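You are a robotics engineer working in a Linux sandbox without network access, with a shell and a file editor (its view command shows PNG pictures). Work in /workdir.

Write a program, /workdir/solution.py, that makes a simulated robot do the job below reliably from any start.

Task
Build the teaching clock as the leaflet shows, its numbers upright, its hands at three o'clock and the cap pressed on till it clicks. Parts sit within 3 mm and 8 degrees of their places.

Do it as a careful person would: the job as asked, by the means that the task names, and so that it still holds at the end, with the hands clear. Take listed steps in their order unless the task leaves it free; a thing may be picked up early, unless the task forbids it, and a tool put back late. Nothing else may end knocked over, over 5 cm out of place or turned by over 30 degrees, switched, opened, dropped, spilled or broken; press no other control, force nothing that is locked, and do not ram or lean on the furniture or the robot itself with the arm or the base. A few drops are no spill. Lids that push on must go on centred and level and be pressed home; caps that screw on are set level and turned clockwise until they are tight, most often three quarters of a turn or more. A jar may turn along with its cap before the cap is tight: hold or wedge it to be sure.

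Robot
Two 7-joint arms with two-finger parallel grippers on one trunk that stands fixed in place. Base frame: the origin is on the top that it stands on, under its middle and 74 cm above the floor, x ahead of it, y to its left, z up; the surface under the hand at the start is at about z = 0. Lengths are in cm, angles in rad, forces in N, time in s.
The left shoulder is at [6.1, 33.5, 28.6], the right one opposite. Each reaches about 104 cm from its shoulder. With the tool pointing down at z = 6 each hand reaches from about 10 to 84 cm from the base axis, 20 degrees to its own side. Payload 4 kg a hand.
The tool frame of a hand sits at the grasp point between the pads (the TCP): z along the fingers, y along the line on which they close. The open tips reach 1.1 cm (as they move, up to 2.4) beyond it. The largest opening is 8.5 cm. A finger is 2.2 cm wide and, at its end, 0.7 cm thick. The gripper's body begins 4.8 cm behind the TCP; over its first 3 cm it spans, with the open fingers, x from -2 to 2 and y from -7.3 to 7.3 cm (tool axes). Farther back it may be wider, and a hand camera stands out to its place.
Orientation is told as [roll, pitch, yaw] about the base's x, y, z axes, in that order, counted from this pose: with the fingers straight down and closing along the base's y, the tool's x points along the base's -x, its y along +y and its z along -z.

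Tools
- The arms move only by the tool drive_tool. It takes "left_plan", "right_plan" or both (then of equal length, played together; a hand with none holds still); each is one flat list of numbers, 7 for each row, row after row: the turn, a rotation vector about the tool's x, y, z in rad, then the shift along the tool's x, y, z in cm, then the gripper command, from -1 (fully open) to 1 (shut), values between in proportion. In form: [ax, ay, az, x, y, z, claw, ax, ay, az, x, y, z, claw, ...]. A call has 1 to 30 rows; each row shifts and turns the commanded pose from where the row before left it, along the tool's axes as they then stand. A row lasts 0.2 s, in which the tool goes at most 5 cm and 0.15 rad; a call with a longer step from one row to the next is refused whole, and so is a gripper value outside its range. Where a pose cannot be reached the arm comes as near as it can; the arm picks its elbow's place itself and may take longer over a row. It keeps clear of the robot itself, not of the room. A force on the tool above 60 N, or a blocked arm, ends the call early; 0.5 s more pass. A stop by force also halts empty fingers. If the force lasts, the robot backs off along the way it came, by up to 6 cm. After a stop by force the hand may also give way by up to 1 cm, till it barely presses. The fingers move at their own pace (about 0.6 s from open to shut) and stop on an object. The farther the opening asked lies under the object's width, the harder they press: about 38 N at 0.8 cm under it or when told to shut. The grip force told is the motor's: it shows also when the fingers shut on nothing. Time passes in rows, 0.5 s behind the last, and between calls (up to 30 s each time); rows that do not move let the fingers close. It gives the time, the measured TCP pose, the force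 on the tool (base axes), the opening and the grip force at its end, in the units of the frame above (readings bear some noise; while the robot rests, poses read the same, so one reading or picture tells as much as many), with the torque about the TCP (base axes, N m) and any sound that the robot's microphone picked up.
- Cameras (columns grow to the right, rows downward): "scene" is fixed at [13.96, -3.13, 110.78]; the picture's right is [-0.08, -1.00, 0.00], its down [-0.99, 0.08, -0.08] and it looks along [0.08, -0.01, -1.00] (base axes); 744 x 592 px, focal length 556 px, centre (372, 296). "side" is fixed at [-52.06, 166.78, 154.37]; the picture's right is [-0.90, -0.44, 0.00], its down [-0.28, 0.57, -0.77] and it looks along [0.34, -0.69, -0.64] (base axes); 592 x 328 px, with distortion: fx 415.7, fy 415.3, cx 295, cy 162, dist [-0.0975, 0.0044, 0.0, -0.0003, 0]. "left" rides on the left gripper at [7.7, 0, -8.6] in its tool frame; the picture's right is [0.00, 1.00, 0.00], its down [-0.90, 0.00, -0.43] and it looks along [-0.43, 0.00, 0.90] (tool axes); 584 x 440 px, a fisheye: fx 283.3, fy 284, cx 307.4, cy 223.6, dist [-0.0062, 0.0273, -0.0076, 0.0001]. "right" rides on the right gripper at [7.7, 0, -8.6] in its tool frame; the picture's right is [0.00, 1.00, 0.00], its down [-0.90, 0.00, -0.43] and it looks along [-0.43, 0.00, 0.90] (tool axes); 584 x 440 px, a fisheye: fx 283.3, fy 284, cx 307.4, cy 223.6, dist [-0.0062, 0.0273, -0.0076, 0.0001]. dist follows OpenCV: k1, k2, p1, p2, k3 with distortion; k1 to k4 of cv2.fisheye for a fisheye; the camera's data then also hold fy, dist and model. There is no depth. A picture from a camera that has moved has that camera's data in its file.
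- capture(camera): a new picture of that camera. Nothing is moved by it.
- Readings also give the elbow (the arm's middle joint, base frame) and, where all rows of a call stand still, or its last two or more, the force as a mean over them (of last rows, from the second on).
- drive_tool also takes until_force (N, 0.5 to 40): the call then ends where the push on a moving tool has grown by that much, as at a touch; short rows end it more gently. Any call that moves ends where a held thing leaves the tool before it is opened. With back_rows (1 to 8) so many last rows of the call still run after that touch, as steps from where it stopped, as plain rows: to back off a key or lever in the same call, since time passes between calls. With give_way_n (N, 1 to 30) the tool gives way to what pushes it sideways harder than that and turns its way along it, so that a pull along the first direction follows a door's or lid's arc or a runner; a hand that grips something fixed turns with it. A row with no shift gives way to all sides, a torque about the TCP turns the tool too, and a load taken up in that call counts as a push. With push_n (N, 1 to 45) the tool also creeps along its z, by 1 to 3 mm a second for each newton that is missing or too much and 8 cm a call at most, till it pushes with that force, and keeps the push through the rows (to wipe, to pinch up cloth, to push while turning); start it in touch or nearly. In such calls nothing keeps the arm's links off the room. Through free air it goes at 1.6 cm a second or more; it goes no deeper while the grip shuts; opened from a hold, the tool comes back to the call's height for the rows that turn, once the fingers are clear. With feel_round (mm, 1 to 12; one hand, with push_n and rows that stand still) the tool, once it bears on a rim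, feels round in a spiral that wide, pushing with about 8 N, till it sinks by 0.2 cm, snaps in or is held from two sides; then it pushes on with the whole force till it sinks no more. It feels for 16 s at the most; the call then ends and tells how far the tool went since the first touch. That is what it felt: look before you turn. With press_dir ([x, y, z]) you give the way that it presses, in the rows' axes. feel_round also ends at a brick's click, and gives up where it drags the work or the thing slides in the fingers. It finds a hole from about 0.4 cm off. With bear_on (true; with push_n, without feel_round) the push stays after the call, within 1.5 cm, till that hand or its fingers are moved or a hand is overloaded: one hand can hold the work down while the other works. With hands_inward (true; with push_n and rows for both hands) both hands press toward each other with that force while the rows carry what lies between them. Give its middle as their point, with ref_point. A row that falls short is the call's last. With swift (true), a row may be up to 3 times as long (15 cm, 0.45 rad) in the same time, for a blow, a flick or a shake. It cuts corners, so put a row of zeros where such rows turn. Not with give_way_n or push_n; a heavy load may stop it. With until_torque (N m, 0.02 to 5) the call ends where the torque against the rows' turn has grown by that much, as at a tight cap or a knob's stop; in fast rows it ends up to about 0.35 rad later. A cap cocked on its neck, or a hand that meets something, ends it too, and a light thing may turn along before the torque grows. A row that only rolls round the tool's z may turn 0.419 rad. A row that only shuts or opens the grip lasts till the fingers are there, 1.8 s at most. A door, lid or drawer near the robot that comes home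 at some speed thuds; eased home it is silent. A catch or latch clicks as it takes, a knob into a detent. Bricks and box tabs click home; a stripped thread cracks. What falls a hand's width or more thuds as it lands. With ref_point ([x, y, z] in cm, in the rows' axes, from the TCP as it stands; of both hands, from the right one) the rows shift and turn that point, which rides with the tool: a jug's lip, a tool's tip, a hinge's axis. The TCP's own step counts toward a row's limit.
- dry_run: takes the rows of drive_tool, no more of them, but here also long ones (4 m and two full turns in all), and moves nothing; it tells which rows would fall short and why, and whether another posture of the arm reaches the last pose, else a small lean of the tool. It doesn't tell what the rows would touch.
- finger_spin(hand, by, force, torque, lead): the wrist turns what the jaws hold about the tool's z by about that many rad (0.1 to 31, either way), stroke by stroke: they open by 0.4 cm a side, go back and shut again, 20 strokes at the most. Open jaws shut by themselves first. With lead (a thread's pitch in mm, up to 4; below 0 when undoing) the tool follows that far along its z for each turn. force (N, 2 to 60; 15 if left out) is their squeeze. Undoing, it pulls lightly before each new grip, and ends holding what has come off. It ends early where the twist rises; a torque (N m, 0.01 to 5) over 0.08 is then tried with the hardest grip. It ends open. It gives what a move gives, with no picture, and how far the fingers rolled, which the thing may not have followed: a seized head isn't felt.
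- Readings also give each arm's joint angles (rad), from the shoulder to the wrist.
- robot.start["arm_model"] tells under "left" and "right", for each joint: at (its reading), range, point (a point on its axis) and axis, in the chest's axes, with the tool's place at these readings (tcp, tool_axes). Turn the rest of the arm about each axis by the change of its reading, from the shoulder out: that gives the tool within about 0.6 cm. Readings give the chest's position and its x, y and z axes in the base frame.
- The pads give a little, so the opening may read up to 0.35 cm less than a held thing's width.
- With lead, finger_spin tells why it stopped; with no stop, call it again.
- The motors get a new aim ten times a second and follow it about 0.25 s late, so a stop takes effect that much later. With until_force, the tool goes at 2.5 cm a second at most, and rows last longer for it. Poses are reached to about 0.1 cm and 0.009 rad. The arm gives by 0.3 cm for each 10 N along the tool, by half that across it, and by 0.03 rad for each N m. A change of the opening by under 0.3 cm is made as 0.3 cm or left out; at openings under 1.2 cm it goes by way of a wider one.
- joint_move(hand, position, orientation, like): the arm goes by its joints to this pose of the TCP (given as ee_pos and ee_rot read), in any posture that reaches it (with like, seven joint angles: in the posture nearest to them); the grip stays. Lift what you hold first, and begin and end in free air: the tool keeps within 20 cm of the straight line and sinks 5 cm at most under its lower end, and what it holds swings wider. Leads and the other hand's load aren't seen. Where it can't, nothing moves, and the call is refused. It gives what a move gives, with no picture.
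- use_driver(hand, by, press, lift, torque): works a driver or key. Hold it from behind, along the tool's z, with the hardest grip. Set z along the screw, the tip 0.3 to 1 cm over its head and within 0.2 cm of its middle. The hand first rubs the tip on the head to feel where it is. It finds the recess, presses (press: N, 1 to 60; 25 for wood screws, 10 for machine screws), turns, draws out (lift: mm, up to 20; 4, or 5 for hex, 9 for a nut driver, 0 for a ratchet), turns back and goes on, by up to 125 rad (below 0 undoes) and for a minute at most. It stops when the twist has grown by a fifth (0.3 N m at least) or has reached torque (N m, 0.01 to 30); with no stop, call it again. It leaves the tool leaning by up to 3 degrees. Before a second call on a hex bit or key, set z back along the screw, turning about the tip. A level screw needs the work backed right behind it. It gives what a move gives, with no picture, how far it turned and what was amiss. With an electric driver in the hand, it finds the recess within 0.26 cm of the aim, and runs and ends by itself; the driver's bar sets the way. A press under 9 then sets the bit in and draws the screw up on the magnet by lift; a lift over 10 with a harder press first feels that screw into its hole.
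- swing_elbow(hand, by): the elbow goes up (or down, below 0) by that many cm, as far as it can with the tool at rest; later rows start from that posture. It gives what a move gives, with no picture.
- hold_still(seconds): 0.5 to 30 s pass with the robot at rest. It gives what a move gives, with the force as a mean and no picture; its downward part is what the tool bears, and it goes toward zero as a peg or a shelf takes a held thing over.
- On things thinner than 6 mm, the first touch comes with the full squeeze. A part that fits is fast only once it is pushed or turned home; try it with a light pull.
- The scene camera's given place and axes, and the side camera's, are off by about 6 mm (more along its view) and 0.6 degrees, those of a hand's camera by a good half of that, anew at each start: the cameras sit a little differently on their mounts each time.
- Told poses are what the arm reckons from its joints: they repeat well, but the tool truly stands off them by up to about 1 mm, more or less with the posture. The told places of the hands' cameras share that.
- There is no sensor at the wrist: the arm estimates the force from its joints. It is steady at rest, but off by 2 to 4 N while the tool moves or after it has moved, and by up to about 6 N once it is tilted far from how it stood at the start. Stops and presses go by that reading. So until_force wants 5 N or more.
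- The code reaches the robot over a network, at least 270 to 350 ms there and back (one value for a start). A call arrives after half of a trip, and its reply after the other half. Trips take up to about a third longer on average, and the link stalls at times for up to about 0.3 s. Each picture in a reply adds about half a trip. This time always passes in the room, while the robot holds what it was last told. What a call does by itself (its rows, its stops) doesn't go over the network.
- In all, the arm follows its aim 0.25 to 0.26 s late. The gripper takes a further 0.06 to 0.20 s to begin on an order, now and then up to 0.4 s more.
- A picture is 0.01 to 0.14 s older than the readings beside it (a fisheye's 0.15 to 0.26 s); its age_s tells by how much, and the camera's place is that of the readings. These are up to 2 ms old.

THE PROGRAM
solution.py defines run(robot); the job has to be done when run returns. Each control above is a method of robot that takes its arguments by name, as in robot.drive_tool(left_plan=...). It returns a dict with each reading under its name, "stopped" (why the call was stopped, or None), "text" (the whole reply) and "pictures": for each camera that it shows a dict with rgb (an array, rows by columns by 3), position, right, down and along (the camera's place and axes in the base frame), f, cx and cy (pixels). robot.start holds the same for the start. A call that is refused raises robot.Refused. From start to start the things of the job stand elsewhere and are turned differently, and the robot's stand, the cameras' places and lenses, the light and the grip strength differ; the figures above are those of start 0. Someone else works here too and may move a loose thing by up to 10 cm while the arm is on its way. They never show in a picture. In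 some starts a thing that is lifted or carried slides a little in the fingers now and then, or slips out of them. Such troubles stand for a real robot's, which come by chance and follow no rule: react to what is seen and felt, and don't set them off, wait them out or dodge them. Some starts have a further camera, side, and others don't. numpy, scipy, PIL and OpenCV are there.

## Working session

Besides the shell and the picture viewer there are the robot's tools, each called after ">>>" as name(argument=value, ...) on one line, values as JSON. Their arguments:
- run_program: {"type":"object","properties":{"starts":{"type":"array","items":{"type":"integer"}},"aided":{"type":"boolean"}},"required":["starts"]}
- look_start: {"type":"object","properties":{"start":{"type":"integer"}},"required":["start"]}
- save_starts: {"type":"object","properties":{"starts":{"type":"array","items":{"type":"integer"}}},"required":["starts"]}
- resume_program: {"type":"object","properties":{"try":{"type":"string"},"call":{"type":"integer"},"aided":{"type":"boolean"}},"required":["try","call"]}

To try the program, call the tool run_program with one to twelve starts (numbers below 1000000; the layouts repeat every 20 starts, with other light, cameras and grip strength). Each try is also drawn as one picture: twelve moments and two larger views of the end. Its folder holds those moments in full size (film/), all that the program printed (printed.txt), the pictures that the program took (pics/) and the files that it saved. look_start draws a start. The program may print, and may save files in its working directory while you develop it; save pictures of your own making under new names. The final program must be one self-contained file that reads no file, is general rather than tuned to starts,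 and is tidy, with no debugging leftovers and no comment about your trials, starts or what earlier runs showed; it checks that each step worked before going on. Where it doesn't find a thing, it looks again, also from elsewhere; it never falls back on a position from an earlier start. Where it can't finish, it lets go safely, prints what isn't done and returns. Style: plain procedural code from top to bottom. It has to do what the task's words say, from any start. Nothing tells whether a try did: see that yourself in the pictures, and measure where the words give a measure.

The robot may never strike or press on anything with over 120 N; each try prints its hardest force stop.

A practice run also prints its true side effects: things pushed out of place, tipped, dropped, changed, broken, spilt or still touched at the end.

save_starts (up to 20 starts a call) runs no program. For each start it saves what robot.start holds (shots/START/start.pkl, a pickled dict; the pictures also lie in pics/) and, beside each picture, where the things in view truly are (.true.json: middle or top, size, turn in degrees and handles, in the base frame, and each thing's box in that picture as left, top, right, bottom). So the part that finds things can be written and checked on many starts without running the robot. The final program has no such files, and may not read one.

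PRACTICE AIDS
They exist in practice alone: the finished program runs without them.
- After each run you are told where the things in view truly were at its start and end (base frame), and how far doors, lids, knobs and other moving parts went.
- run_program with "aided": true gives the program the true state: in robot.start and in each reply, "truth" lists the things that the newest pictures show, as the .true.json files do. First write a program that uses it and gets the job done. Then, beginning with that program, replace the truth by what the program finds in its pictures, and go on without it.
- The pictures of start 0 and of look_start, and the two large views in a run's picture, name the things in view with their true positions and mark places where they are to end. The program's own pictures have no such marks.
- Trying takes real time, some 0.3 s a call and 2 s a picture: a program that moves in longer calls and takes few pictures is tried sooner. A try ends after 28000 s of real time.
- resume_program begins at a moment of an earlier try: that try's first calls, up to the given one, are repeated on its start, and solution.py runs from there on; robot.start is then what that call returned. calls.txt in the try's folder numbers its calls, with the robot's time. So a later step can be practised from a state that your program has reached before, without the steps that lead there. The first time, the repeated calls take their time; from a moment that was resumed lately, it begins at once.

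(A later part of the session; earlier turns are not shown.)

```bash
cd /workdir; cat dev/s4_job.py
```

```text
# ---------------------------------------------------------------- looking around

SIDES = ((0, 0), (0, 10), (0.8, -10), (-0.8, -10))  # the hand's yaw, and how far aside the camera stands
DIAL_VIEWS = ((0, 25, 0), (-0.8, 18, 3), (0.8, 18, -3), (1.6, 20, 2), (0, 18, 0), (-0.4, 22, -2))


def scene_view(job):
    for arm in job["arms"]:
        park(job, arm)
    return make_view(job["robot"].capture(camera="scene")["pictures"]["scene"], gains=job["scene_gains"])


def look_down(job, arms, point, distance, liked_yaw, aside=0.0):
    """Brings a hand's camera over a point. Gives its view, or None if no hand gets there."""
    choices = []
    for arm in arms:
        room = surroundings(job, arm)
        for yaw in np.arange(-1.6, 1.7, 0.4):
            for pitch in (0.25, 0.45, 0.65):
                T = tool_pose(point, yaw, pitch) @ pose((0.24 * distance, aside, -0.97 * distance) - CAMERA)
                swivel, leeway = best_posture(arm, [T, raised(T, max(TRAVEL_HEIGHT - T[2, 3], 0))])
                if leeway > 0.1 and clearance(T, FULL_GAP, room) > 0:
                    cost = (pitch - leeway + 2 * abs(yaw - liked_yaw) + 0.03 * norm(point - arm["shoulder"])
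                            + 0.08 * twist(job, arm, T, swivel))
                    choices.append((cost, arm, T, swivel))
    for _, arm, T, swivel in sorted(choices, key=lambda choice: choice[0])[:4]:
        take_turn(job, arm)
        arm["gap"] = FULL_GAP
        if travel(job, arm, T, swivel):
            return look(job, arm)
    return None


def look_at(job, spot, attempt, distance):
    """Looks at a spot of the table: at first from above, and at each further attempt from another side."""
    return look_down(job, job["arms"], np.r_[spot[:2], 1.0], distance, *SIDES[attempt % len(SIDES)])


def set_face(job, face):
    job["face"] = flat(*face[:2, 3], 0, yaw_of(face))
    for part in KIT:
        if part["name"] in job["done"]:
            job["poses"][part["name"]] = job["face"] @ part["seat"]


def face_in(job, view):
    """The face's pose as this view shows it, or None if it is not about where it was."""
    face = job["face"]
    for _ in range(4):
        fits = (fit_face(view, face, play)[0] for play in (0.1, 0.5))
        before, face = face, next((fit for fit in fits if fit is not None), None)
        if face is None or norm((face - before)[:2, 3]) < 0.2 and abs(yaw_of(inv(before) @ face)) < 0.01:
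            return face
    return None


def find_face(job, scene):
    """Finds the face with the scene camera, or else with a hand's camera, and looks at it closely."""
    if job["done"]:  # blocks hide the pockets that tell the hours apart
        yaws = yaw_of(job["face"]) + np.radians(np.arange(-14, 15))
    else:
        yaws = np.radians(np.arange(360))
    face, score = search_face(scene, (35, 0), 30, yaws)
    if score < 0.6:
        face, score = search_face(scene_view(job), (35, 0), 30, yaws)
    for attempt, spot in enumerate([(20, 0), (20, 20), (20, -20)] * 2):
        if score >= 0.6:
            spot = face[:2, 3]
            job.setdefault("backdrop", face)
        view = look_at(job, spot, attempt, 26.0)
        face, score = search_face(view, spot, 20, yaws) if view else (None, 0)
        exact = fit_face(view, face, play=0.5)[0] if score >= 0.6 else None
        if exact is not None:
            job.setdefault("backdrop", exact)
            return set_face(job, exact)
    raise Trouble("the clock face was not found")


def calibrate_camera(job, arm):
    """Learns how this hand's camera sits on its mount and its colour cast, from four views of the dial."""
    views = []
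    for yaw, distance, shift in DIAL_VIEWS * 3:
        before = job["face"]
        view = look_down(job, [arm], before[:3, 3] + (0, shift, FACE_TOP), distance, yaw * arm["side"])
        if view and fit_face(view, before, play=0.5)[0] is None:
            find_face(job, scene_view(job))
            views = views if norm(job["face"][:2, 3] - before[:2, 3]) < 1 else []
        elif view:
            views = views[-3:] + [view]
        if len(views) == 4:
            mount, face, discord = calibrate(views, job["face"])
            if discord < 0.12:
                arm["mount"] = mount
                arm["gains"] = white_gains([dict(view, T=view["told"] @ mount) for view in views], face)
                return set_face(job, face)
    raise Trouble(f"the {arm['name']} hand's camera did not see the dial well enough")


def out_of_bounds(job, spot):
    """Whether a spot lies on the leaflet, which shows pictures of the parts, or at the wall."""
    x, y, _ = carry(inv(job["backdrop"]), np.r_[spot[:2], 0])
    return y > (15.5 if abs(x) < 24 else 28)


def standing_pose(job, view, part, rough, known=False):
    """The part's pose on the floor beneath it, if the view shows it upright near the rough pose.

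    A known part that has not moved need only show its outline, as under glare.
    """
    T, sure, rim = measure_part(view, part, rough)
    floor = FACE_TOP if norm(T[:2, 3] - job["face"][:2, 3]) < FACE_RADIUS else TRAY_FLOOR if T[2, 3] > 0.05 else 0.0
    ray = carry(T, np.array([0, 0, part["height"]])) - view["T"][:3, 3]
    standing = flat(*(T[:3, 3] + ray / ray[2] * (floor - T[2, 3])), yaw_of(T))
    if sure > 0.75 and abs(floor - T[2, 3]) < 0.7 and not out_of_bounds(job, T[:2, 3]):
        return standing
    off = inv(rough) @ standing
    return rough if known and rim > 0.5 and norm(off[:2, 3]) < 0.25 and abs(yaw_of(off)) < 0.06 else None


def seated_pose(job, view, part):
    """The part's pose if the view shows it in its pocket or on the pin, where a hand may point anywhere."""
    face = face_in(job, view)
    if face is None:
        return None
    above = [other for other in KIT[len(BLOCKS):] if other["name"] in job["done"] and other["seat"][2, 3] > part["seat"][2, 3]]
    view, seat = masked(view, [(other, face @ other["seat"]) for other in above]), face @ part["seat"]
    guesses = [seat, raised(seat, 0.6)] if part is CAP else [seat]
    if part["kind"] == "hand":
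        turned = (seat @ flat(0, 0, 0, yaw) for yaw in np.radians(np.arange(0, 360, 3)))
        guesses.append(max(turned, key=lambda T: likeness(part, top_colours(view, part, T)).mean()))
    for guess in guesses:
        T, rim, _ = fit_part([view], part, guess, (0.5, 0.5, 0.02, 0.003, 0.003, 0.2), FACE_TOP - seat[2, 3])
        off, colours = inv(guess) @ T, top_colours(view, part, T)
        known = number_match(view, part, T) > 0.6 if part["ink"] else likeness(part, colours).mean() > 0.3
        if part is RING:  # it has to hide the hour hand's hub all round
            known = known and likeness(HOUR, colours).mean() < 0.12 and (colours.min(2) < 1).mean() > 0.8
        if known and rim > 0.35 and norm(off[:2, 3]) < 0.22 and abs(off[2, 3]) < 0.3:
            return job["face"] @ inv(face) @ flat(*seat[:3, 3], yaw_of(T))
    return None


def note(job, part, T, fallen=False):
    """Keeps a part's pose, or with None that it has to be looked for."""
    name = part["name"]
    job["fallen"] = job["fallen"] | {name} if fallen else job["fallen"] - {name}
    if T is None:
        job["poses"].pop(name, None)
    else:
        job["poses"][name], job["last_seen"][name] = T, T[:2, 3]


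def refresh(job, view, spot, half, target):
    """Checks the places of the loose parts around a spot, and looks for those that are not there."""
    for part in KIT:
        known = job["poses"].get(part["name"])
        if part["name"] in job["done"] or known is not None and norm(known[:2, 3] - spot[:2]) > half:
            continue
        T = seated_pose(job, view, part) if part is target and part["name"] in job["carried"] else None
        if T is None and known is not None and part["name"] not in job["fallen"]:
            T = standing_pose(job, view, part, known, True)
        misleading = part["name"] in job["carried"] and (part is CAP or job["failures"][part["name"]] >= 2)
        if T is None and not misleading:  # one view may not tell how a dropped part lies
            floors = [TRAY_FLOOR] + [FACE_TOP] * bool(norm(spot[:2] - job["face"][:2, 3]) < FACE_RADIUS + half)
            rough = [found for z in floors for found in search_part(view, part, spot[:2], half + 2, z, 2)]
            tries = (standing_pose(job, view, part, T) for T, _ in sorted(rough, key=lambda found: -found[1]))
            T = next((T for T in tries if T is not None), None)
        if T is not None or part is target:
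            note(job, part, T)


def scene_spots(job, view, part):
    """Where the scene camera sees something like the part that is not known to be another."""
    spots = [T[:2, 3] for T, _ in search_part(view, part, (32, 5), 62, TRAY_FLOOR, 6)]
    return [spot for spot in spots if not out_of_bounds(job, spot)
            and all(norm(spot - T[:2, 3]) > 2.5 for _, T in other_parts(job, part))][:3]


def spots_to_search(job, part):
    last = job["last_seen"].get(part["name"])
    if last is not None:
        yield last
    yield from scene_spots(job, scene_view(job), part)
    table = np.array([(x, y) for x in (14, 30, 46) for y in range(-54, 55, 18)], float)
    first = job["face"][:2, 3] if last is None else last
    yield from (spot for spot in sorted(table, key=lambda spot: norm(spot - first)) if not out_of_bounds(job, spot))


def look_closely(job, part, spot, from_above):
    """Looks at a spot from three sides for a part that may be leaning or lying there."""
    views = [from_above]
    for attempt in (1, 2, 3):
        view = look_at(job, spot, attempt, 18.0)
        if view:
            refresh(job, view, spot, 8, part)
            if part["name"] in job["poses"]:
                return
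            views.append(view)
    if len(views) >= 3:
        T, sure = measure_fallen([masked(view, other_parts(job, part)) for view in views], part, spot)
        if sure > (0.6 if part is RING else 0.45) and underside(part, T) > -0.5 and not out_of_bounds(job, T[:2, 3]):
            either_way_up = part["kind"] != "block" and part is not CAP
            note(job, part, T @ pose((0, 0, part["height"]), (np.pi, 0, 0)) if either_way_up and T[2, 2] < 0 else T, True)


def locate(job, part):
    """Looks for a part where it was last seen, where the scene camera suggests, and then everywhere."""
    name, searched = part["name"], []
    for spot in spots_to_search(job, part) if name not in job["poses"] else ():
        view = look_at(job, spot, 0, 23.0)
        if view:
            refresh(job, view, spot, 15, part)
            patches = stray_paint(masked(view, other_parts(job, part)), part, spot, 15)
            for patch in list(patches[:2]) + ([] if searched else [spot]):
                if name not in job["poses"] and not out_of_bounds(job, patch) and all(norm(patch - p) > 3 for p in searched):
                    searched.append(patch)
                    look_closely(job, part, patch, view)
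        if name in job["poses"]:
            break
    if name not in job["poses"]:
        raise Trouble(f"the {name} was not found")


def survey(job, scene):
    """Finds all parts, first by a look at the spots that the scene camera suggests."""
    for part in KIT:
        for spot in scene_spots(job, scene, part) if part["name"] not in job["poses"] else ():
            view = look_at(job, spot, 0, 23.0) if part["name"] not in job["poses"] else None
            if view:
                refresh(job, view, spot, 15, part)
    for part in KIT:
        locate(job, part)


# ---------------------------------------------------------------- moving a part

def holds(job, plan):
    return abs(reading(job, plan["arm"], "finger_gap") - plan["width"]) < 0.55


def has_clicked(job):
    return "snap" in job["sounds"] or "click" in job["sounds"]


def drawn_back(tool, by):
    """The tool's pose when it is drawn upward in the plane of its pads."""
    return pose(by * unit((0, 0, 1) - tool[:3, 1] * tool[2, 1])) @ tool


def pick(job, part, plan):
    """Takes a last look from just above the part and grips it. Gives its pose in the tool's frame, or None."""
    arm, name, planned = plan["arm"], part["name"], plan["start"]
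    lift = 4.3 - part["grip_height"]
    take_turn(job, arm)
    arm["gap"] = plan["opening"]
    if not travel(job, arm, drawn_back(planned @ plan["grip"], lift), plan["swivel"]):
        job["failures"][plan["way"]] += 1
        return None
    if name not in job["fallen"]:
        refresh(job, look(job, arm), planned[:2, 3], 9, part)
    start = job["poses"].get(name)
    job["failures"][plan["side"]] += 0.3
    if start is None or norm(start[:3, 3] - planned[:3, 3]) > 1 or norm(turn_of(inv(planned) @ start)) > 0.15:
        return None
    tool = start @ plan["grip"]
    if clearance(tool, plan["opening"], things_around(job, part)) <= 0:
        return None
    whole_way = [start, *route(job, part, start, plan["goal"]), plan["goal"]]
    if not in_reach(job, arm, [T @ plan["grip"] for T in whole_way]):
        job["failures"][plan["way"]] += 1
        return None
    if not drive(job, arm, [drawn_back(tool, lift - 0.5), tool], step=0.4, until_force=10):
        drive(job, arm, [drawn_back(tcp(job, arm), 0.1)])
    if norm(tcp(job, arm)[:3, 3] - tool[:3, 3]) > plan["spare"]:
        half, tip = plan["opening"] / 2 + 0.4, tip_reach(plan["opening"])
        job["bumps"] += list(carry(tcp(job, arm), np.array([(0, -half, tip), (0, half, tip)])))
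    else:
        set_gap(job, arm, 0)
        if holds(job, plan):
            job["carried"].add(name)
            return inv(tcp(job, arm)) @ start
        set_gap(job, arm, plan["opening"])
    drive(job, arm, [drawn_back(tool, lift)], step=1.0)
    job["failures"][plan["side"]] += 0.7
    note(job, part, None)
    return None


def transport(job, part, plan, hold, goal):
    """Carries the held part to above goal. Tells whether it is still in the fingers."""
    path = route(job, part, tcp(job, plan["arm"]) @ hold, goal)
    drive(job, plan["arm"], [T @ inv(hold) for T in path], step=0.6 if on_pin(job, part, path[2]) else 3.0)
    return holds(job, plan)


def let_go(job, part, plan, hold):
    """Opens the fingers and lifts them clear; the part then has to be looked at again."""
    arm = plan["arm"]
    note(job, part, tcp(job, arm) @ hold)
    note(job, part, None)
    set_gap(job, arm, min(plan["opening"], plan["width"] + 0.8))
    drive(job, arm, [drawn_back(tcp(job, arm), 3.0)], step=1.0)


def set_down(job, part, plan, hold, goal):
    """Carries the held part to goal and lowers it till it touches."""
    if transport(job, part, plan, hold, goal) and not on_pin(job, part, goal):
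        drive(job, plan["arm"], [raised(goal, -0.5) @ inv(hold)], step=0.2, until_force=6)


def sight_hold(view, part, tool, hold):
    """The part's pose in the tool's frame as the view shows it, for it may have slid in the fingers."""
    T, rim, marks = fit_part([view], part, tool @ hold, (0.5, 0.5, 0.05, 0.01, 0.01, 0.2))
    if rim < 0.65 or marks < 0.4:
        slides = [pose((x, 0, z)) for x in (-0.5, 0, 0.5) for z in (-0.5, 0, 0.5)]
        fits = [fit_part([view], part, tool @ slide @ hold, (0.5, 0.5, 0.2, 0.01, 0.01, 0.2)) for slide in slides]
        best = max(fits, key=lambda fit: fit[1] + fit[2])
        if best[1] > max(rim + 0.2, 0.6):
            T, rim, marks = best
    return inv(tool) @ T if rim > 0.35 and marks > 0.4 else hold


def lower_in(job, part, plan, tool, home):
    """Lowers the held part into its seat, feeling for it if it catches. Tells whether the tool got down to home."""
    arm = plan["arm"]
    for force in (7, 10):
        if holds(job, plan) and tcp(job, arm)[2, 3] > home + 0.4:
            drive(job, arm, [raised(tool, 0.1)], step=0.12, until_force=force)
    if holds(job, plan) and (tcp(job, arm)[2, 3] > home + 0.4 or part is CAP and not has_clicked(job)):
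        feel_in(job, arm, 25 if part is CAP else 10)
    return holds(job, plan) and tcp(job, arm)[2, 3] < home + (0.8 if part is CAP else 0.45)


def insert(job, part, plan, hold):
    """Lines the held part up with its seat by sight and lowers it in. Gives whether it went in, and the hold."""
    arm, depth, as_gripped, tries = plan["arm"], part["mouth"] - part["seat"][2, 3], hold, 0
    for _ in range(5):
        view = look(job, arm)
        hold, face = sight_hold(view, part, tcp(job, arm), hold), face_in(job, view)
        if face is None or tries == 2:
            break
        set_face(job, face)
        held = tcp(job, arm) @ hold
        goal = face @ inv(job["face"]) @ seat_for(job, part, held)
        tool, off = goal @ inv(hold), inv(goal) @ held
        if norm(off[:2, 3]) > 0.4 or norm(turn_of(off)) > 0.06:
            drive(job, arm, [raised(tool, max(off[2, 3], depth + 0.6))], step=1.0)
        else:
            tries += 1
            drive(job, arm, [raised(tool, depth + 0.35)], step=1.0)
            if lower_in(job, part, plan, tool, max(tool[2, 3], (goal @ inv(as_gripped))[2, 3])):
                set_face(job, flat(*(tcp(job, arm) - tool)[:2, 3], 0) @ job["face"])  # it may have been dragged along
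                return True, hold
            if holds(job, plan):
                drive(job, arm, [raised(tcp(job, arm), tool[2, 3] + depth + 0.8 - tcp(job, arm)[2, 3])], step=0.5)
        if not holds(job, plan):
            break
    return False, hold


def put_in(job, part, plan):
    """Takes a part to its seat; if it does not go in, puts it back."""
    hold = pick(job, part, plan)
    job["failures"][part["name"]] += part["name"] in job["carried"]
    if hold is None:
        return
    start, face, went_in, job["sounds"] = job["poses"][part["name"]], job["face"], False, ""
    if transport(job, part, plan, hold, plan["goal"]):
        went_in, hold = insert(job, part, plan, hold)
    stuck = not went_in and holds(job, plan)
    if stuck:
        job["failures"][plan["side"]] += 0.5
        set_down(job, part, plan, hold, start)
    let_go(job, part, plan, hold)
    if stuck or norm((job["face"] - face)[:2, 3]) > 0.4:
        find_face(job, scene_view(job))
    elif went_in:
        note(job, part, seated_pose(job, look(job, plan["arm"]), part))
    if went_in and part is CAP and has_clicked(job):
        note(job, part, job["face"] @ part["seat"])


def shift(job, part, plan):
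    """Stands a part somewhere else, or turns a hand on the pin."""
    hold = pick(job, part, plan)
    if hold is not None:
        set_down(job, part, plan, hold, plan["goal"])
        let_go(job, part, plan, hold)
        job["failures"].clear()
        job["bumps"].clear()
        job["used"].append(plan["side"][::2])


def press_cap(job):
    """Presses on the cap with the tips of the shut fingers, harder each time, till it clicks."""
    top = job["face"][:3, 3] + (0, 0, CAP["seat"][2, 3] + CAP["height"] + tip_reach(0))
    choices = [(arm, tool_pose(top, yaw, 0)) for arm in job["arms"] for yaw in np.arange(-1.5, 1.6, 0.5)]
    for arm, tool in sorted(choices, key=lambda choice: -best_posture(choice[0], [choice[1], raised(choice[1], 5)])[1]):
        swivel, leeway = best_posture(arm, [tool, raised(tool, 5)])
        if leeway > 0.08 and clearance(tool, FULL_GAP, surroundings(job, arm)) > 0:
            take_turn(job, arm)
            arm["gap"] = 0
            if travel(job, arm, raised(tool, 2.0), swivel):
                drive(job, arm, [tool], step=0.15, until_force=7)
                touch = tcp(job, arm)
                for depth in np.arange(1.0, 3.3, 0.2):
                    drive(job, arm, [raised(touch, -depth)], step=0.1)
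                    if has_clicked(job) or job["reply"]["stopped"] or reading(job, arm, "wrist_force")[2] > 50:
                        break
                drive(job, arm, [raised(touch, 2.0)], step=0.5)
                break
    if not has_clicked(job):
        note(job, CAP, None)


# ---------------------------------------------------------------- the job

def make_room(job, part):
    """Moves a loose part that is in the fingers' way onto the dial. Tells whether there was one."""
    start, neighbours = job["poses"][part["name"]], []
    goal = seat_for(job, part, start)
    for other, T in other_parts(job, part):
        distance = min(norm(T[:2, 3] - end[:2, 3]) for end in (start, goal))
        if other["name"] not in job["done"] and distance < 9 and other["name"] not in job["set_aside"]:
            without = dict(job, poses={name: T for name, T in job["poses"].items() if name != other["name"]})
            neighbours.append((not plan_moves(without, part, start, goal, grips_on(job, part)), distance, other))
    for _, _, other in sorted(neighbours, key=lambda neighbour: neighbour[:2]):
        plan = plan_rest(job, other)
        if plan:
            job["set_aside"].add(other["name"])
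            shift(job, other, plan)
            locate(job, other)
            return True
    return False


def install(job, part):
    """Brings a part to its seat, from wherever and however it lies, and sees that it sits there."""
    name = part["name"]
    job.update(bumps=[], used=[], set_aside=set())
    for _ in range(24):
        locate(job, part)
        start = job["poses"][name]
        goal = seat_for(job, part, start)
        off = inv(goal) @ start
        if norm(off[:3, 3]) < 0.3 and norm(turn_of(off)) < 0.07:
            if part is not CAP or has_clicked(job):
                job["done"].add(name)
                return set_face(job, job["face"])
            press_cap(job)
            continue
        turning = part["kind"] == "hand" and norm(off[:3, 3]) < 0.5 and on_pin(job, part, start)
        grips = [grip for grip in grips_on(job, part) if not turning or grip["width"] < 2]
        direct = name not in job["fallen"] or part["kind"] != "block" and tilt_of(start) < 0.6
        plans = plan_moves(job, part, start, goal, grips) if direct else []
        if plans:
            (shift if turning else put_in)(job, part, plans[0])
            continue
        plan = None if turning else plan_rest(job, part)
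        if plan:
            shift(job, part, plan)
        elif job["bumps"]:
            del job["bumps"][:2]
        elif not make_room(job, part):
            raise Trouble(f"the {name} cannot be gripped where it lies")
    raise Trouble(f"the {name} did not go into its place")


def inspect(job):
    """Looks the clock over. A part that no view shows in its place no longer counts as done."""
    unsure = [part for part in KIT if part["name"] in job["done"] and part["kind"] != "round"]
    for attempt in range(len(SIDES)):
        view = look_at(job, job["face"][:2, 3], attempt, 23.0) if unsure else None
        for part in list(unsure) if view else ():
            T = seated_pose(job, view, part)
            if T is not None and abs(yaw_of(inv(seat_for(job, part, T)) @ T)) < 0.08:
                unsure = [other for other in unsure if other is not part]
    for part in unsure:
        job["done"].remove(part["name"])
        note(job, part, None)
    return not unsure


def build(job, parts):
    for _ in range(3):
        for part in parts:
            if part["name"] not in job["done"]:
                install(job, part)
        if inspect(job):
            return
    raise Trouble("not every part could be seen in its place")


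def run(robot):
    job = dict(robot=robot, reply=robot.start, arms=[make_arm(robot.start, name) for name in ("left", "right")],
               face=None, scene_gains=1.0, poses={}, last_seen={}, fallen=set(), carried=set(), done=set(),
               failures=defaultdict(float), bumps=[], used=[], set_aside=set(), sounds="")
    try:
        for arm in job["arms"]:
            draw_in(job, arm)
        picture = robot.start["pictures"]["scene"]
        find_face(job, make_view(picture))
        for arm in job["arms"]:
            calibrate_camera(job, arm)
        job["scene_gains"] = white_gains([make_view(picture)], job["backdrop"])
        survey(job, make_view(picture, gains=job["scene_gains"]))
        build(job, KIT[:-1])
        build(job, KIT)
    except Trouble as trouble:
        print(f"Stopped: {trouble}. Not done:", ", ".join(part["name"] for part in KIT if part["name"] not in job["done"]))
    for arm in job["arms"]:
        park(job, arm)
```

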